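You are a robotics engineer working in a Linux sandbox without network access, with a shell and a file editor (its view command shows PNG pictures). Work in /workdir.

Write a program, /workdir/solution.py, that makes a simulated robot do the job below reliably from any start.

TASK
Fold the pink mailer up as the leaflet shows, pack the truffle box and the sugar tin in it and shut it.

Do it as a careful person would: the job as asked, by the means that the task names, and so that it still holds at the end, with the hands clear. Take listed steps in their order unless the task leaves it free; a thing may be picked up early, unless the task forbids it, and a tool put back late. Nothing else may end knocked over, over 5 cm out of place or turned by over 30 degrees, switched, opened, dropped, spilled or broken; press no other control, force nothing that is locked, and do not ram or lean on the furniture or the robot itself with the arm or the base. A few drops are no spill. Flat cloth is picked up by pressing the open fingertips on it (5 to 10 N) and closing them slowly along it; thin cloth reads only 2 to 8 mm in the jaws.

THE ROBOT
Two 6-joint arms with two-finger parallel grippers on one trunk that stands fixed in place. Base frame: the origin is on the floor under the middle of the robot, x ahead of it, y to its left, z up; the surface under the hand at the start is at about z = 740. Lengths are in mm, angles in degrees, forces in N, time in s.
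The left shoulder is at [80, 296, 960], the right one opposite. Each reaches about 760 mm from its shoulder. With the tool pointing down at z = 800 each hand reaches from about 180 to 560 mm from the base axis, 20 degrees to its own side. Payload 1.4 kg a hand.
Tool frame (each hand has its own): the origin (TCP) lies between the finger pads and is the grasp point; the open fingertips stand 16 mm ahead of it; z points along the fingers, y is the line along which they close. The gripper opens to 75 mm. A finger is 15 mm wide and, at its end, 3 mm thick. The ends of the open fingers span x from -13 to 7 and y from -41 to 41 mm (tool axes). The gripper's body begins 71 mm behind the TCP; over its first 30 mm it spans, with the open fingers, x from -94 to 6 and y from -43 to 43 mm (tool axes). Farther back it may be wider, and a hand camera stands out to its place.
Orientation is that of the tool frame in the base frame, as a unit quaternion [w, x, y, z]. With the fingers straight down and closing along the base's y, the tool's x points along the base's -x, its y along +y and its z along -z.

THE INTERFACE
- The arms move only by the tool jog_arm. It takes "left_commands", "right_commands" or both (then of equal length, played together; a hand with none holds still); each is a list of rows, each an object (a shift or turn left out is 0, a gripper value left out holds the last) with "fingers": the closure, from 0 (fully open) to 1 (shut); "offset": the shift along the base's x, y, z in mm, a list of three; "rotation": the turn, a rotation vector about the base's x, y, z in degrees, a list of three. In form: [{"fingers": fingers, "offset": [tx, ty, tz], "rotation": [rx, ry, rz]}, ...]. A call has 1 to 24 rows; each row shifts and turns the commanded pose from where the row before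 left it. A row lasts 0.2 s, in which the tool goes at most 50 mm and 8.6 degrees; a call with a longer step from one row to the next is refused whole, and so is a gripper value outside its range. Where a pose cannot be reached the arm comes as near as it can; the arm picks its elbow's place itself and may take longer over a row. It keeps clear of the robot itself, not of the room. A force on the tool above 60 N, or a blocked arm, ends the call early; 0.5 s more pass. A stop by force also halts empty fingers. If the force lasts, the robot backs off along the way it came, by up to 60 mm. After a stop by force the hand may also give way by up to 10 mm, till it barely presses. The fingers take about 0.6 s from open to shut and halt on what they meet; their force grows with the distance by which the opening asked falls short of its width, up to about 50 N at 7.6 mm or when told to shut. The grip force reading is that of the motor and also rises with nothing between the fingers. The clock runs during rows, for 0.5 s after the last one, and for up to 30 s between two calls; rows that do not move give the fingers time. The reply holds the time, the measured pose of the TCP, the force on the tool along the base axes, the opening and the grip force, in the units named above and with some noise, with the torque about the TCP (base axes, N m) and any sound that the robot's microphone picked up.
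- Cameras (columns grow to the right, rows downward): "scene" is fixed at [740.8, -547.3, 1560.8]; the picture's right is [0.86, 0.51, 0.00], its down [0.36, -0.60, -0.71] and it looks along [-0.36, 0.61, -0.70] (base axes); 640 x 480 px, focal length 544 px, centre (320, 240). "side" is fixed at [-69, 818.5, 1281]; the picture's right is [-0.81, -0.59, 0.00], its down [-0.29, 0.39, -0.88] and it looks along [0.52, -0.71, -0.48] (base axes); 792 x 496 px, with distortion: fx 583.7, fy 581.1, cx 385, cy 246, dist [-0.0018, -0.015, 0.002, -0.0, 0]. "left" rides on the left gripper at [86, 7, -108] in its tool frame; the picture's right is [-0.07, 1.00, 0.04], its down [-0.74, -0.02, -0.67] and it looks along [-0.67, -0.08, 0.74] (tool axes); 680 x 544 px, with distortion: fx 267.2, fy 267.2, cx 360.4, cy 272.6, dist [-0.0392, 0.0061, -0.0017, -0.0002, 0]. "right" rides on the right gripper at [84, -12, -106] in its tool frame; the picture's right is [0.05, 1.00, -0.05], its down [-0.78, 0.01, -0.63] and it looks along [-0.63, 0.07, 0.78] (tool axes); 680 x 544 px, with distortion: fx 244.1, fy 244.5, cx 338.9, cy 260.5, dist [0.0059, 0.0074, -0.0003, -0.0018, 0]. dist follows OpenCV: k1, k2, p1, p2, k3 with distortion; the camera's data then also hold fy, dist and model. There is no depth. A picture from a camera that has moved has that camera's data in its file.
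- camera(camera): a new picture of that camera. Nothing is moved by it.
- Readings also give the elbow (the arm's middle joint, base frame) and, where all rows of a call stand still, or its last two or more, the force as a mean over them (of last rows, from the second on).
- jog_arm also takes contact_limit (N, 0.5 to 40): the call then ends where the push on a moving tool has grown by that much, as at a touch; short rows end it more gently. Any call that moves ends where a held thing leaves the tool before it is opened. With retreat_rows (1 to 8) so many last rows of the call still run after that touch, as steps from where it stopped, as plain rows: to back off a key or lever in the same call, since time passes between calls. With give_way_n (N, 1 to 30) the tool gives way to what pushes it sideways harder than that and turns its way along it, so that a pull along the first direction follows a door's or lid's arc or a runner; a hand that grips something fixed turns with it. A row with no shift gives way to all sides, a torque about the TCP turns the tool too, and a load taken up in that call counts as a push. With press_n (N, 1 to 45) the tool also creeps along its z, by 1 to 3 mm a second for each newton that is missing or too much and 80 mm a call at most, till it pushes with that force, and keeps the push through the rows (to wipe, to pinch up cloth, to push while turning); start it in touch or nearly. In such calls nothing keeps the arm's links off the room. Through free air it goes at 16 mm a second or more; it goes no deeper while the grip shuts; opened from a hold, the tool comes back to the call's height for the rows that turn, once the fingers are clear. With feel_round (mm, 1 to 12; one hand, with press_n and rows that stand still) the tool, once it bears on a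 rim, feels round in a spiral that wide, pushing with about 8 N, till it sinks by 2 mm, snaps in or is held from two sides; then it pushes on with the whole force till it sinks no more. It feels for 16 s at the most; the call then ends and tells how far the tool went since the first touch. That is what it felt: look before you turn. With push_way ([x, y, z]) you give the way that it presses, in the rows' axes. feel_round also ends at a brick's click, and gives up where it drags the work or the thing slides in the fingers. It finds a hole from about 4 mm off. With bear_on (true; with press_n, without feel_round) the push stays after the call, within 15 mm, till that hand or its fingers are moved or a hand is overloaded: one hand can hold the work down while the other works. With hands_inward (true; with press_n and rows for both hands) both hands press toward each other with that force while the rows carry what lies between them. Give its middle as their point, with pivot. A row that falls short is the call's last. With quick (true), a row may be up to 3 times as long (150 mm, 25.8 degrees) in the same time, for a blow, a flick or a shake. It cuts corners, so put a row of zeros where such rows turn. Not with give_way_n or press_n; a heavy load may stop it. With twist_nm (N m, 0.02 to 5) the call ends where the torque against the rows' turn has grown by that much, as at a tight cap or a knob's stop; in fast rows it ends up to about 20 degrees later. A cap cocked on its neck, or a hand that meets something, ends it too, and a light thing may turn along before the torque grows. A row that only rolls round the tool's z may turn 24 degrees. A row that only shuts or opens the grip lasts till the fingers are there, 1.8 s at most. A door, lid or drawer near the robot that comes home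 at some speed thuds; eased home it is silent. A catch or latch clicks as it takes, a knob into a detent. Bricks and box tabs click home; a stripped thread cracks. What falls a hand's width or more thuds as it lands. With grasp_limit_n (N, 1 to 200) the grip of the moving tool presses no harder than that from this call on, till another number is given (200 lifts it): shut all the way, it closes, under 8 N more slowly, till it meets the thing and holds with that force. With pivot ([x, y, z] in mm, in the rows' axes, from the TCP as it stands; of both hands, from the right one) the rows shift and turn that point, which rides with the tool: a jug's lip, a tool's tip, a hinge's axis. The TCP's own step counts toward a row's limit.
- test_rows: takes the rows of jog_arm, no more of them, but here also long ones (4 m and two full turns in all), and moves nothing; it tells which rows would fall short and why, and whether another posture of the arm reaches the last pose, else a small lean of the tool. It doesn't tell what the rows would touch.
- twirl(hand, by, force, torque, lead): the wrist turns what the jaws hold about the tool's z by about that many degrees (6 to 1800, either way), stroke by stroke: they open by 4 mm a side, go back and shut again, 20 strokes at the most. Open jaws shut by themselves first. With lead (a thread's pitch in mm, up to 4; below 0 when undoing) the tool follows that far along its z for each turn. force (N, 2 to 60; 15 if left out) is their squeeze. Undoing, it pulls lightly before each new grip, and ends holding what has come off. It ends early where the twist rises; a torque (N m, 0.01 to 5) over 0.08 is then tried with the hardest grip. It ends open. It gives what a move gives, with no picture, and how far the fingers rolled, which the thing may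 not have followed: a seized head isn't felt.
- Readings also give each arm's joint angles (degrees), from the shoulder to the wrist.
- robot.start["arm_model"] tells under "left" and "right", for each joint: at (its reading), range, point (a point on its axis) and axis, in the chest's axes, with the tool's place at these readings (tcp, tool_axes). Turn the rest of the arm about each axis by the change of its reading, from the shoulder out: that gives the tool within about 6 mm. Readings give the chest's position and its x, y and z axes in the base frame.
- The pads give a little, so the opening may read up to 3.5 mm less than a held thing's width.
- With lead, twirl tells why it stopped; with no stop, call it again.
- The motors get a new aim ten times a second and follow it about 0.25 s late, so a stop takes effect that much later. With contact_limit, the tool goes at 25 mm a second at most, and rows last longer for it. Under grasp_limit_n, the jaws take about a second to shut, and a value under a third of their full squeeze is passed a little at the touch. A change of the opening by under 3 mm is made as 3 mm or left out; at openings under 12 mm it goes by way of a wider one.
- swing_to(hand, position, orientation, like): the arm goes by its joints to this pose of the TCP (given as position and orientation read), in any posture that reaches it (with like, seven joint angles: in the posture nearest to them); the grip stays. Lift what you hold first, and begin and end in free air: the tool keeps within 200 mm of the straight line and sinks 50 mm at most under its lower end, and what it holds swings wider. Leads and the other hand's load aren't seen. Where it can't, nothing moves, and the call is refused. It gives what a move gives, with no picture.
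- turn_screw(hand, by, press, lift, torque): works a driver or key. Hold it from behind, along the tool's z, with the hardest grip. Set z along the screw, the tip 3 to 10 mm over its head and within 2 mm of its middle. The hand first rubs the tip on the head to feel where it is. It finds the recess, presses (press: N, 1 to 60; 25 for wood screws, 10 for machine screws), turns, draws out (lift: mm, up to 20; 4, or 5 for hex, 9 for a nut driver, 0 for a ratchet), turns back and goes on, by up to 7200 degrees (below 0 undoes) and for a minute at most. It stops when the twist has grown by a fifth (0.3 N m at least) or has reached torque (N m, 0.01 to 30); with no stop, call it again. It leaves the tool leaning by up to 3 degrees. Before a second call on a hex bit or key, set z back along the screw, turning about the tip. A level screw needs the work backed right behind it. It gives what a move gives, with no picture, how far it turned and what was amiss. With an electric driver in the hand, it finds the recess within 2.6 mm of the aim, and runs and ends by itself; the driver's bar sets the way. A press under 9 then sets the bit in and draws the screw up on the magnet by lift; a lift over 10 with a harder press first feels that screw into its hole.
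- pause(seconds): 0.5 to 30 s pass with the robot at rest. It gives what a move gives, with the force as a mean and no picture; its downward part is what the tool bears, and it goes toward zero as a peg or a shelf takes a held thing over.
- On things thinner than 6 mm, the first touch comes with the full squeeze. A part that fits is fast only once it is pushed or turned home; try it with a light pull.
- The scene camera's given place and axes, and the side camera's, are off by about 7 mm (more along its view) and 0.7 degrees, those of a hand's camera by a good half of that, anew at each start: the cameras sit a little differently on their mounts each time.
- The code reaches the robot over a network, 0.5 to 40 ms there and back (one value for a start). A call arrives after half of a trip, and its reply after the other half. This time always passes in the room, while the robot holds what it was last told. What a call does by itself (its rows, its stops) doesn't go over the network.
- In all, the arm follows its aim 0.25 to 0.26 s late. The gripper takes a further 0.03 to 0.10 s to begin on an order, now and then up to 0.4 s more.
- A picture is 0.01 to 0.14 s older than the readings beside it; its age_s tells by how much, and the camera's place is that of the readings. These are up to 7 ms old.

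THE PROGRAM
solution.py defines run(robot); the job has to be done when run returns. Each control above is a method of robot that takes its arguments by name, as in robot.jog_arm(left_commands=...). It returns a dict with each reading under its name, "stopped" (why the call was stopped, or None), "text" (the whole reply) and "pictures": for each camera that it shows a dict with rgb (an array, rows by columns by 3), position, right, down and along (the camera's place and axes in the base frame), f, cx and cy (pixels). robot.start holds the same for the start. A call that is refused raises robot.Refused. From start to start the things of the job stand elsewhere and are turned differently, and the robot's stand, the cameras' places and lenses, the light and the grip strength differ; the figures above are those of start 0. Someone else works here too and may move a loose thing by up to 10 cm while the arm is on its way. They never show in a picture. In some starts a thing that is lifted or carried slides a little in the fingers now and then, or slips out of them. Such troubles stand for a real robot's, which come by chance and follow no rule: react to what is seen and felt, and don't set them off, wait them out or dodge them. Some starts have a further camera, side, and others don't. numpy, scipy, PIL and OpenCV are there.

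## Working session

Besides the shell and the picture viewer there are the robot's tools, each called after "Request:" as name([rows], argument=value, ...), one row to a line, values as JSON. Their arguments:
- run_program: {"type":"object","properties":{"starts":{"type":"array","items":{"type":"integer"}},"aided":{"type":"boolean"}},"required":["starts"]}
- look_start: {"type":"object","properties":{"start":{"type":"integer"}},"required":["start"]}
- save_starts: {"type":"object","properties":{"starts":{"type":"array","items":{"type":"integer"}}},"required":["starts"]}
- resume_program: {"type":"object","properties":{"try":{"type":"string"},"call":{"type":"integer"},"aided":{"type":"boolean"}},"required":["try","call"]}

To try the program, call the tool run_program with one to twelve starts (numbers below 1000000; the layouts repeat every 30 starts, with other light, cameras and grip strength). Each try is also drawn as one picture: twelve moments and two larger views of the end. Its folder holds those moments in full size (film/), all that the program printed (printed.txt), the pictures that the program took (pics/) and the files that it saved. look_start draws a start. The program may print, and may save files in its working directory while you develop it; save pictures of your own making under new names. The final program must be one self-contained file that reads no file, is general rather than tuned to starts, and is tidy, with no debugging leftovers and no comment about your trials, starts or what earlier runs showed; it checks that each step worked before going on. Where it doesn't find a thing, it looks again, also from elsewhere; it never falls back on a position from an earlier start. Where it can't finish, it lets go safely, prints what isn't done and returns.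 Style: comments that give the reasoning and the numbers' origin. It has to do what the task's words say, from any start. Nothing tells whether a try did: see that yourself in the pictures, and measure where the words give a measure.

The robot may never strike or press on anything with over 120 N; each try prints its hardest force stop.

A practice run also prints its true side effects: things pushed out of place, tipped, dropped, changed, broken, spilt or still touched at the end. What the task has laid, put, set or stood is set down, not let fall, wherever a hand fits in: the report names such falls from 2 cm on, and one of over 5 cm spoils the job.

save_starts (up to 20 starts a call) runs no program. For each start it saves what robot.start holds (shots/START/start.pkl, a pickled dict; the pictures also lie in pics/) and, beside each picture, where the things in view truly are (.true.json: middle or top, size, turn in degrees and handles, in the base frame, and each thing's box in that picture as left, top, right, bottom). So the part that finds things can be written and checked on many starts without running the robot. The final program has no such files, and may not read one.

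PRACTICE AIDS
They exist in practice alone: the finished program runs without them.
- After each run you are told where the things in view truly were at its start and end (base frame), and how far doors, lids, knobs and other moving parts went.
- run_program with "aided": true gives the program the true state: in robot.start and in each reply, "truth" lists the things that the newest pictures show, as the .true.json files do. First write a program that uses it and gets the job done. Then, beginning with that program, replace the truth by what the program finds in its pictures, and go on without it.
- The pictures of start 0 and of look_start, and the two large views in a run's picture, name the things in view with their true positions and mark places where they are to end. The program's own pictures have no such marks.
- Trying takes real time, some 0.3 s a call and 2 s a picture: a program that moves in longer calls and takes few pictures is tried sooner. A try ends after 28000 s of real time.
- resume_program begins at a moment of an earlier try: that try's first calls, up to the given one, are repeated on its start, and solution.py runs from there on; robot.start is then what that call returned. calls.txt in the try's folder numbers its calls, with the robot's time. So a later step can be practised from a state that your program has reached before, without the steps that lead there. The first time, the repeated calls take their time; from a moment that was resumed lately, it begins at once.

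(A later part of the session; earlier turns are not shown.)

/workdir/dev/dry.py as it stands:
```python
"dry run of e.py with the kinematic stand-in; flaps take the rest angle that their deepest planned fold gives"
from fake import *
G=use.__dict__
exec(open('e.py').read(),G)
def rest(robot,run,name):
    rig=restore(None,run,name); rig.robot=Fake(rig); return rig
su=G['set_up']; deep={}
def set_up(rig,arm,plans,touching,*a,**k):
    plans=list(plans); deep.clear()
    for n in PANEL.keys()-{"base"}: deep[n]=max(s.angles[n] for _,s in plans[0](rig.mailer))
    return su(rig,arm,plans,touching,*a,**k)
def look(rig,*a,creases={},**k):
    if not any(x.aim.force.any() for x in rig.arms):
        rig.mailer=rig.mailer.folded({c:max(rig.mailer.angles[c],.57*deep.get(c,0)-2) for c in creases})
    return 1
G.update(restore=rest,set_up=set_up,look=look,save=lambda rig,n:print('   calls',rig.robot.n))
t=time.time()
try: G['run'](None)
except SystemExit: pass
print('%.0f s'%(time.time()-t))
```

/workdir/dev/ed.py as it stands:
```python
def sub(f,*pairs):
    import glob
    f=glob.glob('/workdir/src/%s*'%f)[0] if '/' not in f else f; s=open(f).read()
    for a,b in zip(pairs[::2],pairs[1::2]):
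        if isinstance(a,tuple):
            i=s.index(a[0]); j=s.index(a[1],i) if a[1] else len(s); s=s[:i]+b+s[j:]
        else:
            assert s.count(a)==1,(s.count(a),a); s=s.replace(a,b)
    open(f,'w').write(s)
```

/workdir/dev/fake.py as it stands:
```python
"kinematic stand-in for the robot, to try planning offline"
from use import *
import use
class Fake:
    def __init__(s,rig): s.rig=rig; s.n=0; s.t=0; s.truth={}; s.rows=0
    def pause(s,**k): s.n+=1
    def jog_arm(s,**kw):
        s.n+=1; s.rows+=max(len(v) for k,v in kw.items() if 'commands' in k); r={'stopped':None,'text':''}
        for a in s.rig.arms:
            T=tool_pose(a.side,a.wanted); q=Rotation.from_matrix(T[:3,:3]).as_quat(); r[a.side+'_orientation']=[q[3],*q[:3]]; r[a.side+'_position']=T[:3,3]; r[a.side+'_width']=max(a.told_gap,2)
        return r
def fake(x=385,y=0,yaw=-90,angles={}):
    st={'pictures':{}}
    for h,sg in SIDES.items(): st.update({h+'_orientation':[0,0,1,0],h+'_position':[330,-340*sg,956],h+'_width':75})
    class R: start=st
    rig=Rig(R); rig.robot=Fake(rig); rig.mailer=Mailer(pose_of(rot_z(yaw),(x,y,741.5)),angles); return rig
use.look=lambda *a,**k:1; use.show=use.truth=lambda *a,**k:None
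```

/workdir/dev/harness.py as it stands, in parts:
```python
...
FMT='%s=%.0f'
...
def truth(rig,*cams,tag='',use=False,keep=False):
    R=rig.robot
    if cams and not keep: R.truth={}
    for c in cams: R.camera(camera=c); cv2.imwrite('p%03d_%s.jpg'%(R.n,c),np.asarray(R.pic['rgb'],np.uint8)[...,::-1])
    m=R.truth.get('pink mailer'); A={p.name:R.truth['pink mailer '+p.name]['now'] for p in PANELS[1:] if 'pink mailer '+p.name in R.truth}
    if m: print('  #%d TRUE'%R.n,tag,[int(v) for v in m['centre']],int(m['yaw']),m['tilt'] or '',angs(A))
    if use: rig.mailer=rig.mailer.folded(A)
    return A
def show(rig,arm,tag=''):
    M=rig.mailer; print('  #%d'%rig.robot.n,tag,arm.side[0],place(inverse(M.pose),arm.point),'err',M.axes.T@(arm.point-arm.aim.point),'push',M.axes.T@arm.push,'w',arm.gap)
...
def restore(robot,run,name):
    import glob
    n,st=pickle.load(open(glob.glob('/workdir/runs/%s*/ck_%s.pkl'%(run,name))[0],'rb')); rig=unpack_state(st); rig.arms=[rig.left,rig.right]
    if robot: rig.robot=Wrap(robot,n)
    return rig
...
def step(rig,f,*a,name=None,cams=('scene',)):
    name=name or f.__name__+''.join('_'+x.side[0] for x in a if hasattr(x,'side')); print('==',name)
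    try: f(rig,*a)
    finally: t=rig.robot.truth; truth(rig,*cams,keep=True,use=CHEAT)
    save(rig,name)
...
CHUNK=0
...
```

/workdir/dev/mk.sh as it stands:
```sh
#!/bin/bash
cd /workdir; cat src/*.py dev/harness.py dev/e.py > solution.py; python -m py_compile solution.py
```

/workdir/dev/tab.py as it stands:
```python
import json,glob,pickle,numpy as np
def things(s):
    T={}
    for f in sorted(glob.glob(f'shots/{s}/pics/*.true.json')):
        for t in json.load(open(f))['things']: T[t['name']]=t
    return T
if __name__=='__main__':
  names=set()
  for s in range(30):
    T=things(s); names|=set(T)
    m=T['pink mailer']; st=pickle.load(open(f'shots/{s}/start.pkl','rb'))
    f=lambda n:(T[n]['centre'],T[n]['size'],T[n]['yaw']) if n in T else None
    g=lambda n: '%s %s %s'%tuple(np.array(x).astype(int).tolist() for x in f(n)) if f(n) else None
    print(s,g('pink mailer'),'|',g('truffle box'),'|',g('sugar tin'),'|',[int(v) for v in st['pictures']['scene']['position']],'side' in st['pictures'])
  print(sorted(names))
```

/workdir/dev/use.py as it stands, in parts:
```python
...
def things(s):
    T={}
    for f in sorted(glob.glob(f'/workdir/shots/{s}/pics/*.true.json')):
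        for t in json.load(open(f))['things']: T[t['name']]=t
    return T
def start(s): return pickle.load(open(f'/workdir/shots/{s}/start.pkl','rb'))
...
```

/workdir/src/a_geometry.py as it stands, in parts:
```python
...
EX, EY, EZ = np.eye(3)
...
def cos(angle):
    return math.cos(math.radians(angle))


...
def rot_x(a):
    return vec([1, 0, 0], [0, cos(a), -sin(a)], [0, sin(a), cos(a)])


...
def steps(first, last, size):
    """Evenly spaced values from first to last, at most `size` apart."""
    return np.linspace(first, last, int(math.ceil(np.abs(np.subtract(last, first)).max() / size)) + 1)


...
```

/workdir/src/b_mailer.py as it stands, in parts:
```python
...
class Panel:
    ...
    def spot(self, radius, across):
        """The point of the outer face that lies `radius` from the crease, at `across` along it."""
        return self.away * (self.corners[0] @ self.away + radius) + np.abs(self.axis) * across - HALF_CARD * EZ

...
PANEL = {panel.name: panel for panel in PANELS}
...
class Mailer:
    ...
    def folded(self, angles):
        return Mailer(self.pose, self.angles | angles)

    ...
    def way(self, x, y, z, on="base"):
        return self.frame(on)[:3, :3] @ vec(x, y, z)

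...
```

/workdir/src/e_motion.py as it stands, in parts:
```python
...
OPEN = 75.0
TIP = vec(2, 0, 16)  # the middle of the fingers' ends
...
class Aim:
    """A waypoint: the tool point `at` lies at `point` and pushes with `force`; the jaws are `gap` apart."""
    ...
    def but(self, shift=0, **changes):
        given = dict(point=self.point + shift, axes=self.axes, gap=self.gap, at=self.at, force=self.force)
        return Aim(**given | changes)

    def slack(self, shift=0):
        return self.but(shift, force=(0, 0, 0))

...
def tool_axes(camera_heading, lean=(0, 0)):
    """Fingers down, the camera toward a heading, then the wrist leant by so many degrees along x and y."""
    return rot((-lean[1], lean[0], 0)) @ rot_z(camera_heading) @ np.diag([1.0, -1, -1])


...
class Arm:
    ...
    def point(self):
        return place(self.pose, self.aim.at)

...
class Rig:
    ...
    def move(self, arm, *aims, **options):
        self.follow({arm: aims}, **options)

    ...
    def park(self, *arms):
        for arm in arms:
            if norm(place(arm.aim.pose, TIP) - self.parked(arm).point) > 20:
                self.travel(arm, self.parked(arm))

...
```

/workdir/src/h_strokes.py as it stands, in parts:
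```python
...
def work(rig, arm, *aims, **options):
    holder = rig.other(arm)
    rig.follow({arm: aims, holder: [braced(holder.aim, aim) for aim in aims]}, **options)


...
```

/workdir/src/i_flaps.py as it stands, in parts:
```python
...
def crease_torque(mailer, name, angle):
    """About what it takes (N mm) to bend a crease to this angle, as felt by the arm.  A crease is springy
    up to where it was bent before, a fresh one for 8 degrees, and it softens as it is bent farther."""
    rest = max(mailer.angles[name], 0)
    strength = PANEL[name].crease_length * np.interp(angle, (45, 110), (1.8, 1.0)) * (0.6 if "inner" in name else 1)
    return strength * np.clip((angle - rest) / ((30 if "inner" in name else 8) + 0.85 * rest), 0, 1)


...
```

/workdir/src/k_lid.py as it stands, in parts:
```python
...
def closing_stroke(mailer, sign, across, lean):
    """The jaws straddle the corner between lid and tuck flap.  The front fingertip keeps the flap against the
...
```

View /workdir/dev/m.png

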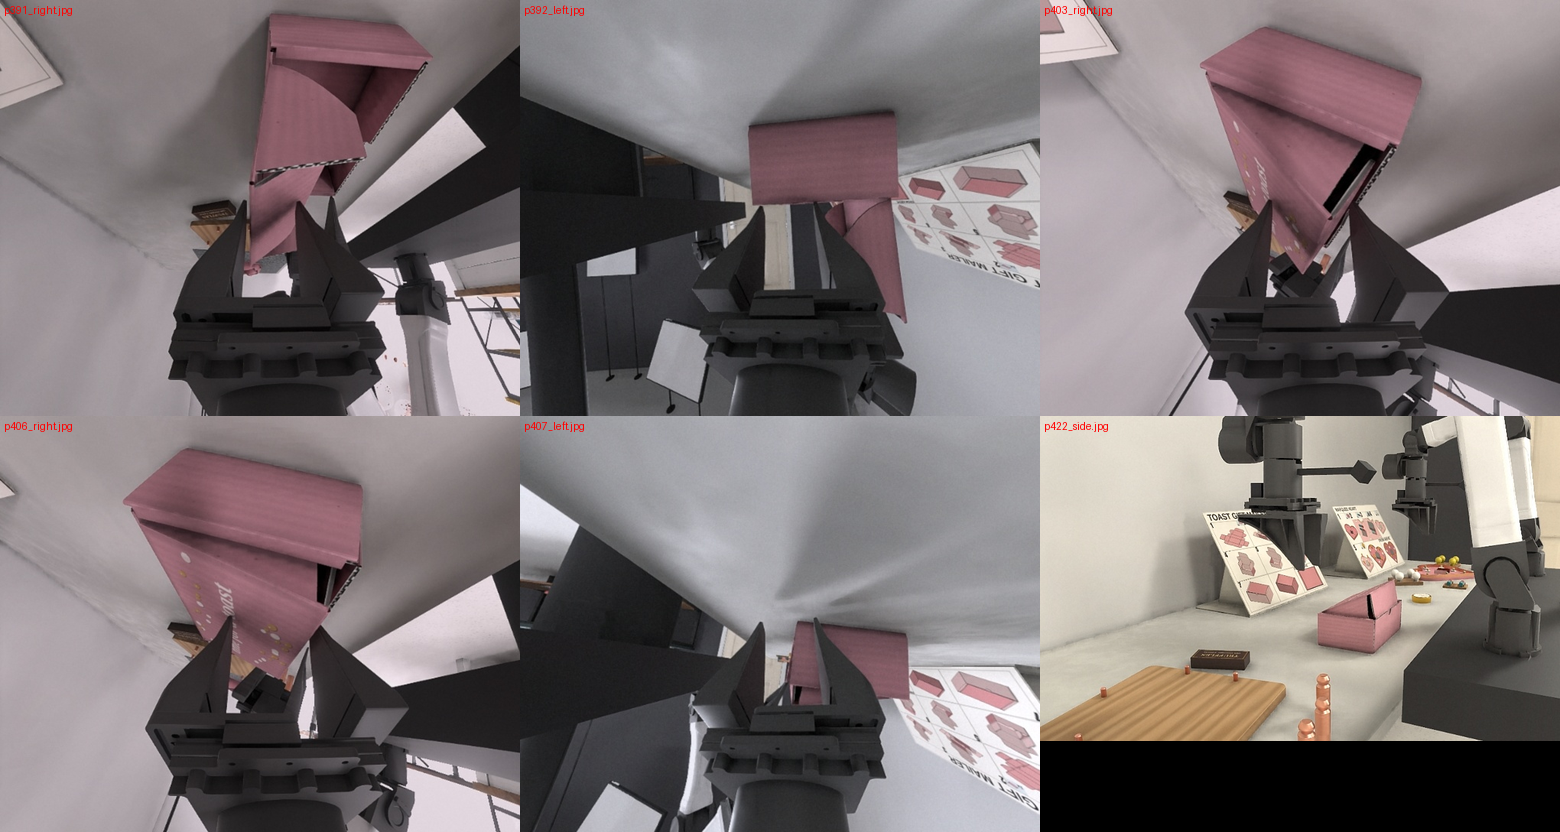

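```bash
cd /workdir/dev
cat > e.py <<'E'
CHEAT=True; VERBOSE=False; FMT='%s=%.1f'
QUIET="rfe rbe lfe lbe row rwt riw low lwt liw".split()
def main(robot):
    rig=restore(robot,'083_start21','close_lid_r'); L,R=rig.arms; M=rig.mailer
    ax=M.axes@tool_axes(0,(15,-10))
    def at(a,f): 
        S=M.folded({'lid':a}); return Aim(S.point(*PANEL['lid'].spot(98,0),on='lid'),ax,0,force=S.way(0,0,f,on='lid'))
    rig.move(R,at(63,0).but(25*EZ))
    for a,f in ((75,2),(85,3),(90,3),(90,6),(90,12)):
        rig.move(R,at(a,f),speed=8,rest=1); show(rig,R); truth(rig,'right')
    rig.robot.pause(seconds=8)
    rig.move(R,at(90,0),at(80,0),at(60,0),speed=5); truth(rig,'right')
    rig.park(L,R); rig.robot.pause(seconds=20); truth(rig,'scene','side','left','right')
E
sh mk.sh
```

```text
(no output)
```

Request:
resume_program(try="083_start21", call=415, aided=true)

```text
start 21: the program ran to its end; ended at 799 s after 23 calls; force stops 0; side effects: none; picture: runs/084_start21/film.png
truly, at the start (base frame, mm): pink mailer middle [382.0, 38.0, 747.0], turned -86.0 degrees; truffle box middle [544.0, 301.0, 755.0], turned 23.0 degrees; pink mailer inside top [386.0, 38.0, 748.0], turned -86.0 degrees; sugar tin middle [346.0, -356.0, 754.0], turned 160.0 degrees; pink mailer right front ear middle [300.0, -85.0, 747.0], turned to -0.0 degrees (shut 90.0, open 0.0); pink mailer right wall top middle [394.0, -126.0, 746.0], turned to 0.0 degrees (shut 90.0, open 0.0); pink mailer right outer wall middle [392.0, -89.0, 747.0], turned to -0.0 degrees (shut 90.0, open 0.0); pink mailer right inner wall middle [397.0, -162.0, 746.0], turned to 0.0 degrees (shut 90.0, open 0.0); copper post middle [259.0, 445.0, 776.0], turned 49.0 degrees; copper post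 middle [250.0, 502.0, 776.0], turned -23.0 degrees; copper post middle [292.0, 380.0, 776.0], turned -50.0 degrees; pink mailer front wall middle [290.0, 30.0, 747.0], turned to 0.0 degrees (shut 90.0, open 0.0); copper post middle [254.0, 605.0, 776.0], turned -49.0 degrees; pink mailer right back ear middle [482.0, -71.0, 747.0], turned to -0.0 degrees (shut 90.0, open 0.0); pink mailer back wall middle [474.0, 45.0, 747.0], turned to 0.0 degrees (shut 90.0, open 0.0); napkin holder middle [477.0, 493.0, 760.0], turned -79.0 degrees
truly, at the end (base frame, mm): pink mailer middle [383.0, 28.0, 746.0], turned -89.0 degrees; truffle box middle [544.0, 301.0, 755.0], turned 23.0 degrees; sugar tin middle [346.0, -356.0, 754.0], turned 160.0 degrees; copper post middle [292.0, 380.0, 776.0], turned -50.0 degrees; copper post middle [259.0, 445.0, 776.0], turned 49.0 degrees; pink mailer left wall top middle [382.0, 118.0, 813.0], turned to 93.2 degrees (shut 90.0, open 0.0); copper post middle [250.0, 502.0, 776.0], turned -23.0 degrees; pink mailer left outer wall middle [382.0, 121.0, 780.0], turned to 89.6 degrees (shut 90.0, open 0.0); pink mailer left lid wing middle [383.0, 110.0, 786.0], turned to 89.1 degrees (shut 90.0, open 0.0); pink mailer left inner wall middle [382.0, 114.0, 780.0], turned to 86.2 degrees (shut 90.0, open 0.0); napkin holder middle [477.0, 493.0, 760.0], turned -79.0 degrees; pink mailer right wall top middle [383.0, -63.0, 813.0], turned to 93.7 degrees (shut 90.0, open 0.0); white globe middle [478.0, -564.0, 770.0], turned -56.0 degrees; battery middle [316.0, -606.0, 760.0], turned -86.0 degrees; white globe middle [429.0, -597.0, 770.0], turned -56.0 degrees; pink mailer right outer wall middle [384.0, -66.0, 780.0], turned to 89.6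 degrees (shut 90.0, open 0.0)
truly, parts that move: pink mailer right front ear turns from 90 (shut) to 0 (open) degrees: -0 at the start, -0 to 89.5 on the way, 89.5 at the end; pink mailer right wall top turns from 90 (shut) to 0 (open) degrees: 0 at the start, 0 to 93.8 on the way, 93.7 at the end; pink mailer right outer wall turns from 90 (shut) to 0 (open) degrees: -0 at the start, -0 to 89.6 on the way, 89.6 at the end; pink mailer right inner wall turns from 90 (shut) to 0 (open) degrees: 0 at the start, 0 to 85.7 on the way, 85.7 at the end; pink mailer front wall turns from 90 (shut) to 0 (open) degrees: 0 at the start, 0 to 89.5 on the way, 89.4 at the end; pink mailer right back ear turns from 90 (shut) to 0 (open) degrees: -0 at the start, -0 to 89.5 on the way, 89.5 at the end; pink mailer back wall turns from 90 (shut) to 0 (open) degrees: 0 at the start, 0 to 91.1 on the way, 90.8 at the end; pink mailer left wall top turns from 90 (shut) to 0 (open) degrees: 93.4 at the start, 93.2 to 93.4 on the way, 93.2 at the end
  #417  r [  2.1 -41.   89.9] err [ 2.1 -4.3 -2.6] push [ 0.4 -0.5 -0.5] w 0.0
  #418 TRUE  [382, 27, 746] -89  fw=89.1 l=80.3 tf=97.7 llw=88.9 rlw=92.9
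  #419  r [  2.2 -42.8  71.2] err [ 2.2 -3.1 -4.5] push [ 0.6 -0.6 -0.6] w 0.0
  #420 TRUE  [382, 27, 746] -89  fw=89.3 l=90.4 tf=89.3 llw=89.1 rlw=92.9
  #421  r [  3.3 -41.6  68.7] err [ 3.3 -1.5  1.5] push [-0.3  0.4 -3.6] w 0.0
  #422 TRUE  [382, 27, 746] -89  fw=89.3 l=91.5 tf=88.1 llw=89.1 rlw=92.9
  #423  r [  2.8 -41.6  68.6] err [ 2.8 -1.6  1.5] push [-0.2  0.2 -6.4] w 0.0
  #424 TRUE  [382, 27, 746] -89  fw=89.3 l=91.5 tf=88.1 llw=89.1 rlw=92.9
  #425  r [  2.2 -40.6  69.3] err [ 2.2 -0.6  2.2] push [ -0.2   0.1 -12.5] w 0.0
  #426 TRUE  [382, 27, 746] -89  fw=89.3 l=91.5 tf=88.1 llw=89.1 rlw=92.9
  #429 TRUE  [383, 28, 746] -89  fw=89.4 bw=90.8 l=91.5 tf=88.1 llw=89.1 rlw=92.9
  #438 TRUE  [383, 28, 746] -89  llw=89.1
```

```bash
cd /workdir/dev
cat > p.py <<'E'
from ed import sub
sub('k_',('def closing_stroke','def close_lid'),'''def closing_stroke(mailer, sign, across, lean):
    """The jaws straddle the corner between lid and tuck flap.  The front fingertip keeps the flap folded to 122
    degrees, since under 105 its end would land on the front wall; the rear one pulls the lid over.  Once the
    flap is 15 mm inside, the jaws open and the rear fingertip presses the lid home."""
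    hand, lid, tuck = tool_axes(90 - 90 * sign, (lean * sign, 0)), PANEL["lid"], PANEL["tuck flap"]
    first, loose = mailer.angles["lid"], mailer.angles[tuck.name]

    def straddling(angle, fold):
        state, slant = mailer.folded({"lid": angle, tuck.name: fold}), 0.6 * angle
        on_flap = crease_torque(mailer, tuck.name, fold) / 34
        on_lid = (crease_torque(mailer, "lid", angle) - on_flap * (30 + lid.length * cos(fold))) / 90 * (angle > first)
        gap = 28.5 / cos(angle - slant) if angle > first else 34
        force = state.way(0, 0, on_flap, on=tuck.name) + state.way(0, 0, on_lid, on="lid")
        return Aim(state.point(*tuck.spot(30, across * sign), on=tuck.name), mailer.axes @ rot_x(slant) @ hand,
                   gap, TIP - hand[1, 1] * gap / 2 * EY, force), state

    def pressing(angle, fold, slant, gap, force):
        state = mailer.folded({"lid": angle, tuck.name: fold})
        return Aim(state.point(*lid.spot(lid.length - 29, across * sign), on="lid"), mailer.axes @ rot_x(slant) @ hand,
                   gap, TIP + hand[1, 1] * gap / 2 * EY, state.way(0, 0, force, on="lid")), state

    shut, state = pressing(91, 90, 8, OPEN, 8)
    return [(straddling(first, loose)[0].but(30 * EZ), mailer), *(straddling(first, fold) for fold in steps(loose, 122, 10)),
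            *(straddling(angle, 122) for angle in steps(first + 3, 68, 5)),
            pressing(69, 115, 38, 40, 3), pressing(72, 104, 28, OPEN, 3), pressing(81, 98, 18, OPEN, 3),
            pressing(90, 90, 8, OPEN, 3), (shut, state), (shut.slack(), state), (shut.slack(50 * EZ), state)]


''')
E
python p.py
cat > e.py <<'E'
CHEAT=True; VERBOSE=False; CHUNK=4
QUIET="rfe rbe lfe lbe row rwt riw low lwt liw".split()
def main(robot):
    rig=restore(robot,'082_start21','crease_tuck_r'); L,R=rig.arms; M=rig.mailer
    rig.move(R,R.aim.but(-25*R.aim.axes[:,2]+8*EZ))
    step(rig,close_lid,R,cams=('scene','side'))
    rig.park(L,R); rig.robot.pause(seconds=10); truth(rig,'scene','side','left','right')
E
python dry.py | tail -4; sh mk.sh
```

```text
   ('18', '0 l llw f(-1,14); 1 l lwt f(5,14); 3 l low f(5,14)') [-91. -22.] [ 8.5 -0.  -5.3]
   {'sign': 1, 'across': 20, 'lean': 30} [-91. -22.] [ 8.5 -0.  -5.3]
   calls 15
1 s
```

Request:
resume_program(try="082_start21", call=379, aided=true)

```text
start 21: the program ran to its end; ended at 766 s after 37 calls; force stops 0; side effects: none; picture: runs/085_start21/film.png
truly, at the start (base frame, mm): pink mailer middle [382.0, 38.0, 747.0], turned -86.0 degrees; truffle box middle [544.0, 301.0, 755.0], turned 23.0 degrees; pink mailer inside top [386.0, 38.0, 748.0], turned -86.0 degrees; sugar tin middle [346.0, -356.0, 754.0], turned 160.0 degrees; pink mailer right front ear middle [300.0, -85.0, 747.0], turned to -0.0 degrees (shut 90.0, open 0.0); pink mailer right wall top middle [394.0, -126.0, 746.0], turned to 0.0 degrees (shut 90.0, open 0.0); pink mailer right outer wall middle [392.0, -89.0, 747.0], turned to -0.0 degrees (shut 90.0, open 0.0); pink mailer right inner wall middle [397.0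, -162.0, 746.0], turned to 0.0 degrees (shut 90.0, open 0.0); copper post middle [259.0, 445.0, 776.0], turned 49.0 degrees; copper post middle [250.0, 502.0, 776.0], turned -23.0 degrees; copper post middle [292.0, 380.0, 776.0], turned -50.0 degrees; pink mailer front wall middle [290.0, 30.0, 747.0], turned to 0.0 degrees (shut 90.0, open 0.0); copper post middle [254.0, 605.0, 776.0], turned -49.0 degrees; pink mailer right back ear middle [482.0, -71.0, 747.0], turned to -0.0 degrees (shut 90.0, open 0.0); pink mailer back wall middle [474.0, 45.0, 747.0], turned to 0.0 degrees (shut 90.0, open 0.0); napkin holder middle [477.0, 493.0, 760.0], turned -79.0 degrees
truly, at the end (base frame, mm): pink mailer middle [388.0, 27.0, 746.0], turned -87.0 degrees; truffle box middle [544.0, 301.0, 755.0], turned 23.0 degrees; sugar tin middle [346.0, -356.0, 754.0], turned 160.0 degrees; copper post middle [292.0, 380.0, 776.0], turned -50.0 degrees; copper post middle [259.0, 445.0, 776.0], turned 49.0 degrees; pink mailer left wall top middle [384.0, 117.0, 813.0], turned to 93.3 degrees (shut 90.0, open 0.0); copper post middle [250.0, 502.0, 776.0], turned -23.0 degrees; pink mailer left outer wall middle [384.0, 120.0, 780.0], turned to 89.6 degrees (shut 90.0, open 0.0); pink mailer left lid wing middle [385.0, 109.0, 786.0], turned to 89.1 degrees (shut 90.0, open 0.0); pink mailer left inner wall middle [384.0, 113.0, 780.0], turned to 86.1 degrees (shut 90.0, open 0.0); napkin holder middle [477.0, 493.0, 760.0], turned -79.0 degrees; pink mailer right wall top middle [392.0, -63.0, 813.0], turned to 93.7 degrees (shut 90.0, open 0.0); white globe middle [478.0, -564.0, 770.0], turned -56.0 degrees; battery middle [316.0, -606.0, 760.0], turned -86.0 degrees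; white globe middle [429.0, -597.0, 770.0], turned -56.0 degrees; battery middle [276.0, -608.0, 760.0], turned -86.0 degrees
truly, parts that move: pink mailer right front ear turns from 90 (shut) to 0 (open) degrees: -0 at the start, -0 to 89.5 on the way, 89.5 at the end; pink mailer right wall top turns from 90 (shut) to 0 (open) degrees: 0 at the start, 0 to 93.8 on the way, 93.7 at the end; pink mailer right outer wall turns from 90 (shut) to 0 (open) degrees: -0 at the start, -0 to 89.6 on the way, 89.6 at the end; pink mailer right inner wall turns from 90 (shut) to 0 (open) degrees: 0 at the start, 0 to 85.6 on the way, 85.6 at the end; pink mailer front wall turns from 90 (shut) to 0 (open) degrees: 0 at the start, 0 to 89.5 on the way, 89.2 at the end; pink mailer right back ear turns from 90 (shut) to 0 (open) degrees: -0 at the start, -0 to 89.5 on the way, 89.5 at the end; pink mailer back wall turns from 90 (shut) to 0 (open) degrees: 0 at the start, 0 to 91.1 on the way, 91.1 at the end; pink mailer left wall top turns from 90 (shut) to 0 (open) degrees: 93.4 at the start, 93.3 to 93.4 on the way, 93.3 at the end
== close_lid_r
   room 0
   ('18', '0 l llw f(-1,14); 1 l lwt f(5,14); 3 l low f(5,14)') [-91. -22.] [ 8.5 -0.  -5.3]
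   {'sign': 1, 'across': 20, 'lean': 30} [-91. -22.] [ 8.5 -0.  -5.3]
  #387  r [ 21.2  25.8 185.4] err [ 1.2 -1.8 -0.8] push [ 0.1 -0.1 -1.9] w 33.8
  #388 TRUE  [390, 31, 747] -88  fw=89 bw=90 l=2 tf=85 llw=87 rlw=93
  #389  r [ 23.3  40.2 168.6] err [3.3 8.7 2. ] push [-0.6  1.2 -3.8] w 33.8
  #390 TRUE  [390, 31, 746] -88  fw=89 bw=89 l=-4 tf=122 llw=87 rlw=93
  #391  r [ 21.7  -1.1 152.6] err [ 1.7 -3.8 -0.8] push [ 0.3 -1.2 -3.7] w 26.8
  #392 TRUE  [390, 31, 746] -88  fw=90 bw=91 l=18 tf=126 llw=87 rlw=93
  #393  r [ 23.3 -22.7 131.5] err [3.3 0.2 2. ] push [-0.6  0.7 -5.5] w 26.6
  #394 TRUE  [390, 31, 746] -88  fw=90 l=35 tf=128 llw=87 rlw=93
  #395  r [ 24.1 -39.2 100.2] err [ 4.1 -0.3  1.8] push [-1.   2.6 -5.6] w 27.8
  #396 TRUE  [390, 31, 746] -88  fw=90 l=54 tf=130 llw=88 rlw=93
  #397  r [ 21.  -18.  100.1] err [1.  3.1 4.4] push [ 0.3 -1.8 -2.9] w 75.0
  #398 TRUE  [389, 30, 746] -88  fw=89 l=65 tf=105 llw=89 rlw=93
  #399  r [ 22.8 -23.8  67. ] err [ 2.8  2.2 -1. ] push [ 0.6 -1.2 -6.4] w 74.9
  #400 TRUE  [389, 29, 746] -88  fw=89 l=91 tf=88 llw=89 rlw=93
  #401  r [ 22.8 -23.8  67. ] err [ 2.8  2.2 -1. ] push [ 0.6 -1.2 -6.4] w 74.9
  #402 TRUE  [389, 29, 746] -88  fw=89 l=91 tf=88 llw=89 rlw=93
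  #408 TRUE  [388, 27, 746] -87  fw=89 bw=91 l=91 tf=88 llw=89 rlw=93
CK close_lid_r call 408 t 743
  #416 TRUE  [388, 27, 746] -87  llw=89
```

```bash
cd /workdir/dev
cat > p.py <<'E'
from ed import sub
sub('k_','steps(first + 3, 68, 5)','steps(first + 3, 70, 5)','pressing(69, 115, 38, 40, 3), pressing(72, 104, 28, OPEN, 3), pressing(81, 98, 18, OPEN, 3)','pressing(72, 115, 40, 40, 3), pressing(77, 102, 30, OPEN, 3.5), pressing(84, 96, 18, OPEN, 3.5)',
'rig.robot.pause(seconds=6)\n    show(rig, arm); truth(rig, arm.side)\n    work(rig, arm, *aims[-2:]','rig.robot.pause(seconds=6)\n    work(rig, arm, *aims[-2:]')
E
python p.py; cat ../src/c_vision.py ../src/d_calibration.py use.py top.py
```

```text
# ------------------------------------------------------------------------------------------------
# Seeing the mailer.
# ------------------------------------------------------------------------------------------------


def disc(radius):
    return cv2.getStructuringElement(cv2.MORPH_ELLIPSE, (2 * radius + 1,) * 2)


def sample(image, pixels, outside=np.nan):
    return map_coordinates(image, [pixels[..., 1], pixels[..., 0]], np.float32, order=1, cval=outside)


class View:
    """A picture with its camera.  `pose` may be off by about `doubt`, turning about `anchor`."""

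    def __init__(self, picture):
        axes = rot(rotvec_of(np.c_[picture["right"], picture["down"], picture["along"]]))
        self.pose = pose_of(axes, picture["position"])
        self.anchor, self.doubt = self.pose[:3, 3], vec(7, 7, 7, 0.7, 0.7, 0.7)
        self.focal = vec(picture["f"], picture.get("fy") or picture["f"])
        self.centre = vec(picture["cx"], picture["cy"])
        self.distortion = np.zeros(5) if picture.get("dist") is None else vec(*picture["dist"])

        # Every camera has its own colour cast.  Table, walls and floor are grey, and the least red of
        # what is bright, so they give the white balance.
        rgb = cv2.GaussianBlur(np.asarray(picture["rgb"], np.float32), (0, 0), 0.6) + 1
        bright = rgb[rgb[..., 1] > 0.6 * np.percentile(rgb[..., 1], 90)]
        ratio = bright[:, 0] / bright[:, 1]
        self.rgb = rgb / np.median(bright[ratio < np.percentile(ratio, 10) * 1.08], 0)
        red, green, blue = np.moveaxis(self.rgb, -1, 0)
        self.redness = red - green
        self.pink = np.clip(self.redness / (red + 0.2) * 10 - 0.4, 0, 1) * (blue > 0.88 * green)
        dark = ((red < 0.55) & (self.pink < 0.5)).astype(np.uint8)
        self.hidden = cv2.dilate(cv2.morphologyEx(dark, cv2.MORPH_OPEN, disc(5)), disc(3))

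    @property
    def eye(self):
        return self.pose[:3, 3]

    def pixels(self, points):
        local = (points - self.eye) @ self.pose[:3, :3]
        depth = np.maximum(local[..., 2], 0.45 * norm(local, axis=-1))
        x, y = local[..., 0] / depth, local[..., 1] / depth
        k1, k2, p1, p2, k3 = self.distortion
        r2 = x * x + y * y
        gain = 1 + r2 * (k1 + r2 * (k2 + r2 * k3))
        flat = np.stack([x * gain + 2 * p1 * x * y + p2 * (r2 + 2 * x * x),
                         y * gain + 2 * p2 * x * y + p1 * (r2 + 2 * y * y)], -1)
        return np.where((depth == local[..., 2])[..., None], self.centre + self.focal * flat, -1000)

    def rays(self, pixels):
        lens = vec([self.focal[0], 0, self.centre[0]], [0, self.focal[1], self.centre[1]], EZ)
        flat = cv2.undistortPoints(np.asarray(pixels, float).reshape(-1, 1, 2), lens, self.distortion)[:, 0]
        return np.c_[flat, np.ones(len(flat))] @ self.pose[:3, :3].T

    def on_level(self, pixels, height):
        rays = self.rays(pixels)
        return self.eye + rays * ((height - self.eye[2]) / np.minimum(rays[:, 2:], -1e-3))

    def shows(self, points):
        return sample(self.hidden, self.pixels(points), 1) < 0.5


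MAP_CELL = 4.0
MAP_CORNER = vec(0, -700)
MAP_SHAPE = (250, 350)


def map_points(height):
    """The cells of a map of the table, as points at this height."""
    cells = np.moveaxis(np.indices(MAP_SHAPE), 0, -1) * MAP_CELL + MAP_CORNER
    return np.dstack([cells, np.full(MAP_SHAPE, height)])


def search_blank(views, height, yaws=range(-180, 180, 3)):
    """Matches the flat blank's shape against the pink on the table.  Gives its pose and a score up to 1."""
    points = map_points(height)
    votes = sum(np.nan_to_num(2 * sample(v.pink, v.pixels(points)) - 1) * v.shows(points) for v in views)
    radius = int(330 / MAP_CELL)
    votes = np.pad(np.clip(votes, -1, 1).astype(np.float32), radius)
    cells = (np.indices((2 * radius + 1,) * 2) - radius) * MAP_CELL
    flat = np.dstack([*cells, 0 * cells[0]])
    inside = (np.min([panel.beyond(flat) for panel in PANELS], 0) < 1).astype(np.float32)
    shape = 2 * inside - cv2.dilate(inside, disc(7))
    best = (-1, None)
    for yaw in yaws:
        turned = cv2.warpAffine(shape, cv2.getRotationMatrix2D((radius, radius), float(yaw), 1), shape.shape)
        _, score, _, (column, row) = cv2.minMaxLoc(cv2.matchTemplate(votes, turned, cv2.TM_CCORR))
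        if score > best[0]:
            best = score, pose_of(rot_z(yaw), [*(MAP_CORNER + vec(row, column) * MAP_CELL), height])
    return best[1], best[0] / np.abs(shape).sum()


def outline_samples():
    """Points every 4 mm along the panels' sides: panel number, place, outward normal, is it a cut."""
    rows = []
    for i, panel in enumerate(PANELS):
        for kind, start, end, outward in zip(panel.sides, panel.corners, np.roll(panel.corners, -1, 0), panel.outward):
            for point in steps(start, end, 4)[1:-1] if kind != "-" else ():
                in_notch = point[1] < -120 and abs(point[0]) < 14
                at_tab = abs(point[0]) == INNER_END and 15 < abs(point[1]) < 46
                if not in_notch and not at_tab:
                    rows.append((i, point, outward, kind == "c"))
    return [np.array(column) for column in zip(*rows)]


OUTLINE = outline_samples()


def expected_edges(view, mailer, only=None):
    """Where pink should end in this view: against the room, or at a cut face, which is not pink.
    Gives panel numbers, points, pixels and the outward normals in the picture."""
    number, flat, outward, is_cut = (column if only is None else column[only] for column in OUTLINE)
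    frames = np.array(mailer.frames)[number]
    points = np.einsum("nij,nj->ni", frames[:, :3, :3], flat) + frames[:, :3, 3]
    outward = np.einsum("nij,nj->ni", frames[:, :3, :3], outward)
    distance = norm(view.eye - points, axis=1)
    to_eye = (view.eye - points) / distance[:, None]
    facing = (frames[:, :3, 2] * to_eye).sum(1)
    points = points + frames[:, :3, 2] * (HALF_CARD * np.sign(facing))[:, None]
    sideways = np.cross(np.cross(frames[:, :3, 2], outward), to_eye)
    sideways *= (np.sign((sideways * outward).sum(1)) / (norm(sideways, axis=1) + 1e-9))[:, None]
    probes = np.r_[points - 2 * outward, points + 4 * sideways]
    within, behind = np.split(mailer.first_hit(view.eye, probes - view.eye)[0], 2)
    cut_pixels = 2 * HALF_CARD * (outward * to_eye).sum(1) * view.focal[0] / distance
    keep = (within == number) & (np.abs(facing) > 0.1) & view.shows(points)
    keep &= (behind < 0) | is_cut & (cut_pixels > 1.2) & (mailer.distance(points + 4 * outward) > 1)
    points, pixels = points[keep], view.pixels(points[keep])
    along = view.pixels(points + np.cross(frames[:, :3, 2], outward)[keep]) - pixels
    normals = along[:, ::-1] * vec(1, -1) / (norm(along, axis=1)[:, None] + 1e-9)
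    normals *= np.sign(((view.pixels(points + sideways[keep]) - pixels) * normals).sum(1))[:, None]
    return number[keep], points, pixels, normals


def edge_offsets(view, pixels, normals, reach):
    """How many pixels along each normal the pink really ends; nan where it does not within reach."""
    offsets = np.arange(-reach.max(initial=0) - 2, reach.max(initial=0) + 2.01, 0.25)
    line = pixels[:, None] + normals[:, None] * offsets[:, None]
    redness, offsets = sample(view.redness, line), offsets[5:-5]
    drop = np.nan_to_num(redness[:, :-10] - redness[:, 10:]) * (sample(view.hidden, line[:, 5:-5], 1) < 0.5)
    drop *= (np.abs(offsets) <= reach[:, None] + 0.5) & (drop > 0.3 * np.nan_to_num(redness[:, :-10]))
    best = (drop * (1 - 0.3 * (offsets / np.maximum(reach[:, None], 8)) ** 2)).argmax(1)
    found = (drop[np.arange(len(best)), best] > 0.04) & (np.abs(offsets[best]) <= reach)
    return np.where(found, offsets[best], np.nan)


def fit_mailer(views, guess, shift, creases=None):
    """Refines the mailer's place on the table (off by about `shift`), the creases named with their
    uncertainties, and the views' poses, until the model's edges lie on those in the pictures.
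    Gives the mailer and the share of its expected edges that were found."""
    creases = creases or {}
    first_view = 3 + len(creases)
    prior = np.r_[shift, shift, shift / 2.5, list(creases.values()), np.concatenate([v.doubt for v in views])]
    carried = np.array([[hangs_on(panel.name, name) for panel in PANELS] for name in creases])
    given = [view.pose for view in views]
    change, mailer = np.zeros(len(prior)), guess
    for trust in (2.5, 1.5, 0.9, 0.5, 0.25, 0.1, 0, 0):
        slopes, misses, reaches = [], [], []
        for k, view in enumerate(views):
            number, points, pixels, normals = expected_edges(view, mailer)
            pull = np.stack([((view.pixels(points + e) - pixels) * normals).sum(1) for e in (EX, EY, EZ)], 1)
            slope = np.zeros((len(points), len(prior)))
            slope[:, :2], slope[:, 2] = pull[:, :2], np.radians(np.cross(points - mailer.middle, pull)[:, 2])
            for j, name in enumerate(creases):
                panel = PANEL[name]
                turning = np.cross(points - mailer.point(*panel.corners[0], on=name), pull)
                slope[:, 3 + j] = np.radians(turning @ mailer.way(*panel.axis, on=name)) * carried[j][number]
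            slope[:, first_view + 6 * k:][:, :6] = -np.c_[pull, np.radians(np.cross(points - view.anchor, pull))]
            reaches.append(np.clip(trust * norm(slope * prior, axis=1), 2.5, 40))
            misses.append(edge_offsets(view, pixels, normals, reaches[-1]))
            slopes.append(slope)
        found = np.isfinite(np.concatenate(misses))
        slope, miss, reach = (np.concatenate(parts)[found] for parts in (slopes, misses, reaches))
        step = np.zeros(len(prior))
        for _ in range(5):
            weight = 0.3 / (1 + ((miss - slope @ step) / (0.3 * reach)) ** 2) / (reach / 2.5)
            step = np.linalg.solve(slope.T * weight @ slope + np.diag(prior ** -2.0),
                                   slope.T @ (weight * miss) - change / prior ** 2)
        change += step
        mailer = Mailer(motion(vec(*change[:2], 0, 0, 0, change[2]), guess.middle) @ guess.pose,
                        guess.angles | {name: guess.angles[name] + change[3 + j] for j, name in enumerate(creases)})
        for k, view in enumerate(views):
            view.pose = motion(change[first_view + 6 * k:][:6], view.anchor) @ given[k]
    return mailer, (np.abs(miss) < 1.5).sum() / (len(found) + 5)


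# ------------------------------------------------------------------------------------------------
# Calibration.  The joints read some degrees off and the cameras sit some millimetres off, anew at
# each start.  The flat blank is a known pattern, so pictures of it from several postures give both.
# ------------------------------------------------------------------------------------------------

HAND_WEIGHT, HAND_CENTRE = 10.0, vec(-35, 0, -110)
TIP_CORNER = vec(6.5, 1.7, 15.7)  # The fingertip's corner that the camera sees; y from the finger's inner face.


class Calibration:
    """Joint offsets, the links' give (degrees per N m) and the mounting errors of camera and arm."""

    USUAL = np.r_[np.zeros(6), 0.05, 0.05, 0.1, 0.8, 0.8, 0.8, np.zeros(12)]
    SPREAD = np.r_[[2.5] * 6, 0.02, 0.04, 0.04, 0.2, 0.2, 0.2, 3, 3, 3, 0.4, 0.4, 0.4, 5, 4, 3, 0.6, 0.6, 0.1]

    def __init__(self, side, values=USUAL):
        self.side, self.values = side, values
        self.offsets, self.give = values[:6], values[6:12]
        self.root = motion(values[18:], arm_root(side))

    def joint_error(self, q, force=(0, 0, 0), at=(0, 0, 0)):
        """True less read joint angles, while the tool point `at` pushes with this force."""
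        torque = levers(self.side, q, HAND_CENTRE) @ (HAND_WEIGHT * EZ) + levers(self.side, q, at) @ force
        return self.offsets - self.give * torque

    def mount(self, nominal):
        return motion(self.values[12:18], nominal[:3, 3]) @ nominal


def tip_corners(gap):
    return vec(TIP_CORNER + gap / 2 * EY, (TIP_CORNER + gap / 2 * EY) * vec(1, -1, 1))


def fingertip_directions(views):
    """Where the two fingertips are seen, in camera axes.  They are what stays dark in all of a hand's pictures."""
    view, zoom, half = views[0], 4, 32
    brightness = np.percentile([v.rgb[..., 0] for v in views], 75, axis=0).astype(np.float32)
    tool = view.pose @ inverse(view.mount)
    found = []
    for corner in tip_corners(view.gap):
        tip, shaft = view.pixels(place(tool, [corner, corner + vec(-5, 2 * np.sign(corner[1]), -15)]))
        patch = cv2.resize(cv2.getRectSubPix(brightness, (2 * half + 1,) * 2, tuple(tip)), None, fx=zoom, fy=zoom)
        labels = cv2.connectedComponents((patch < np.percentile(patch, [2, 70]).mean()).astype(np.uint8))[1]
        finger = np.argwhere(labels == np.bincount(labels[labels > 0]).argmax())[:, ::-1]
        reach = finger @ unit(tip - shaft)
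        found.append(tip + (finger[reach > reach.max() - 2].mean(0) + 0.5) / zoom - 0.5 - half)
    return (view.rays(found) @ view.pose[:3, :3])[:, :2]


def calibrate(views, touches, blank):
    """From hand views fitted to the blank at the pose `blank`: both arms' calibrations, the blank's true
    pose and the median miss at the tool."""
    by_side = {side: [view for view in views if view.side == side] for side in SIDES}
    tips = {side: fingertip_directions(own) for side, own in by_side.items() if len(own) > 3}

    def unpack(x):
        arms = {side: Calibration(side, values) for side, values in zip(SIDES, np.split(x[4:], 2))}
        return arms, motion(vec(*x[:3], 0, 0, x[3]), blank[:3, 3]) @ blank

    def misses(arms, true_blank):
        return np.array([change_between(
            arms[v.side].root @ tool_pose(v.side, v.joints + arms[v.side].joint_error(v.joints)),
            true_blank @ inverse(blank) @ v.pose @ inverse(arms[v.side].mount(v.mount))) for v in views])

    def residuals(x):
        arms, true_blank = unpack(x)
        # What no model explains is the joints' play: about 1 mm and 0.3 degrees at the tool.
        parts = [(misses(arms, true_blank) / vec(1, 1, 1, 0.3, 0.3, 0.3)).ravel()]
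        for side, arm in arms.items():
            parts.append((arm.values - arm.USUAL) / arm.SPREAD)
            if side in tips:
                view = by_side[side][0]
                seen = place(inverse(arm.mount(view.mount)), tip_corners(view.gap))
                parts.append((seen[:, :2] / seen[:, 2:] - tips[side]).ravel() * view.focal[0])
        for view in touches:
            tool = inverse(blank) @ view.pose @ inverse(arms[view.side].mount(view.mount))
            parts.append((place(tool, TIP_CORNER * vec(1, 0, 1))[2:] - HALF_CARD) / 0.25)
        return np.concatenate(parts)

    arms, true_blank = unpack(least_squares(residuals, np.r_[np.zeros(4), Calibration.USUAL, Calibration.USUAL],
                                            loss="soft_l1", f_scale=2, max_nfev=12).x)
    return arms, true_blank, np.median(norm(misses(arms, true_blank)[:, :3], axis=1))


import glob,pickle,json,sys,time
exec(compile(''.join(open(f).read() for f in sorted(glob.glob('/workdir/src/*.py'))),'/workdir/dev/all.py','exec'))
open('/workdir/dev/all.py','w').write(''.join(open(f).read() for f in sorted(glob.glob('/workdir/src/*.py'))))
np.set_printoptions(precision=1,suppress=True,linewidth=200)
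def things(s):
    T={}
    for f in sorted(glob.glob(f'/workdir/shots/{s}/pics/*.true.json')):
        for t in json.load(open(f))['things']: T[t['name']]=t
    return T
def start(s): return pickle.load(open(f'/workdir/shots/{s}/start.pkl','rb'))
def load(f):
    p=json.load(open(f.replace('.png','.json'))); p['rgb']=cv2.imread(f)[...,::-1].copy(); return p
def sheet(ims,cols,out='/workdir/dev/m.png'):
    h=max(i.shape[0] for i in ims); w=max(i.shape[1] for i in ims); S=np.zeros((h*-(-len(ims)//cols),w*cols,3),np.uint8)
    for k,i in enumerate(ims): S[k//cols*h:,k%cols*w:][:i.shape[0],:i.shape[1]]=i if i.ndim==3 else i[...,None]
    cv2.imwrite(out,S[...,::-1])
exec(open('/workdir/dev/harness.py').read())
import sys; sys.path.insert(0,'dev')
from tab import *; from cam import *; from vis0 import *
ims=[]; k=3.2
X,Y=np.meshgrid(np.arange(950,130,-k),np.arange(560,-440,-k),indexing='ij')
H=np.array([p for p in HALF if p]); H=np.r_[H,H[::-1]*[-1,1]]
for s in range(30):
    T=things(s); m=T['pink mailer']; pics=pickle.load(open(f'shots/{s}/start.pkl','rb'))['pictures']
    P=np.stack([X,Y,0*X+m['centre'][2]],-1); out=np.zeros(X.shape+(3,),np.uint8)
    for cn in ['side','scene','right','left']:
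        if cn not in pics: continue
        p=pics[cn]; uv=project(p,P).astype(np.float32); d=P-np.array(p['position']); ok=(d@np.array(p['along']))/np.linalg.norm(d,axis=2)>.5
        im=cv2.remap(p['rgb'],uv[...,0],uv[...,1],cv2.INTER_LINEAR); g=cv2.erode(((im.max(2)>110)&ok).astype(np.uint8),np.ones((3,3)))>0
        if cn in('left','right'): g&=uv[...,1]<400
        out[g]=im[g]
    px=lambda x,y:(int((560-y)/k),int((950-x)/k))
    cv2.polylines(out,[np.array([px(385+y,-x) for x,y in H])],True,(0,0,255),1)
    for n,t in T.items():
        if not n.startswith('pink'): cv2.circle(out,px(*t['centre'][:2]),int(t['size'][0]/2/k),(0,160,0),1)
    cv2.putText(out,str(s),(3,16),0,.6,(255,0,0),2); ims.append(out)
cv2.imwrite('dev/m.png',np.vstack([np.hstack(ims[i:i+6]) for i in range(0,30,6)])[...,::-1])
```

```bash
cd /workdir; sed -i 's/385+y/418+y/' dev/top.py; python dev/top.py; cd dev; cat > t.py <<'E'
from use import *
for s in range(30):
    T=things(s); f=lambda n:'%4d %4d %4d'%(*T[n]['centre'][:2],T[n]['yaw']) if n in T else '   ?    ?    ?'
    print('%2d'%s,f('pink mailer'),'|',f('truffle box'),'|',f('sugar tin')[:9],'side' in start(s)['pictures'])
N={}
for s in range(30):
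    for n,t in things(s).items():
        if not n.startswith('pink m'): N.setdefault(n,t['size'])
print(N)
E
python t.py
```

```text
 0  398  102 -152 |  396  504   -9 |  481 -221 True
 1  374   33 -112 |  504  359  179 |  428 -298 True
 2  419  180  -77 |  478  496   -2 |  639  -12 True
 3  455   85  -62 |  474  414 -176 |  438 -318 True
 4  333   15 -102 |  288  256 -140 |  386 -351 True
 5  503  -62   65 |  437  260  -16 |  369 -367 True
 6  387  -35 -115 |  341  320  141 |  535 -316 True
 7  440    1 -106 |  646  117 -171 |  593 -299 True
 8  457  134 -134 |  577  418   91 |  398 -199 True
 9  402  175  -89 |  463  534 -143 |  576 -143 True
10  388  170  -84 |  535  441 -115 |  396 -201 True
11  529   84  108 |  642  374   49 |  501 -196 True
12  448   84 -155 |  331  350  -98 |  456 -245 True
13  412  200  -68 |  496  504  157 |  649 -118 True
14  457   47  -65 |  415  395  -93 |  663 -290 True
15  480  181  -86 |  711  404  108 |  470 -187 True
16  348  171  -50 |  251  486 -108 |  471 -263 True
17  425 -119  -86 |  401  232  136 |  613 -315 True
18  423  153 -113 |  445  438  -24 |  534 -250 True
19  485  -52 -122 |  491  223  176 |  465 -319 True
20  398  -65 -124 |  340  366   65 |  387 -306 True
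21  382   38  -86 |  544  301   23 |  346 -356 True
22  360  -45 -123 |  605  130  -99 |  360 -307 True
23  366   98  -75 |  449  401  -12 |  456 -296 True
24  446  158  -55 |  333  479  171 |  567 -209 True
25  451  -92  -39 |  552  294  -79 |  380 -268 True
26  439  161  -59 |  465  480 -118 |  625 -194 True
27  405   88  -82 |  471  417 -113 |  490 -221 True
28  374  -47 -113 |  559  214   -7 |  484 -395 True
29  451  214  -94 |  597  484  159 |  633  -92 True
{'truffle box': [110.0, 48.0, 21.0], 'sugar tin': [57.0, 57.0, 18.0], 'battery': [50.0, 14.0, 14.0], 'battery rest': [60.0, 80.0, 16.0], 'copper post': [20.0, 20.0, 62.0], 'white globe': [28.0, 28.0, 38.0], 'globe holder': [99.0, 99.0, 11.0], 'napkin holder': [260.0, 260.0, 30.0], 'marquee heart': [265.0, 232.0, 26.0]}
```

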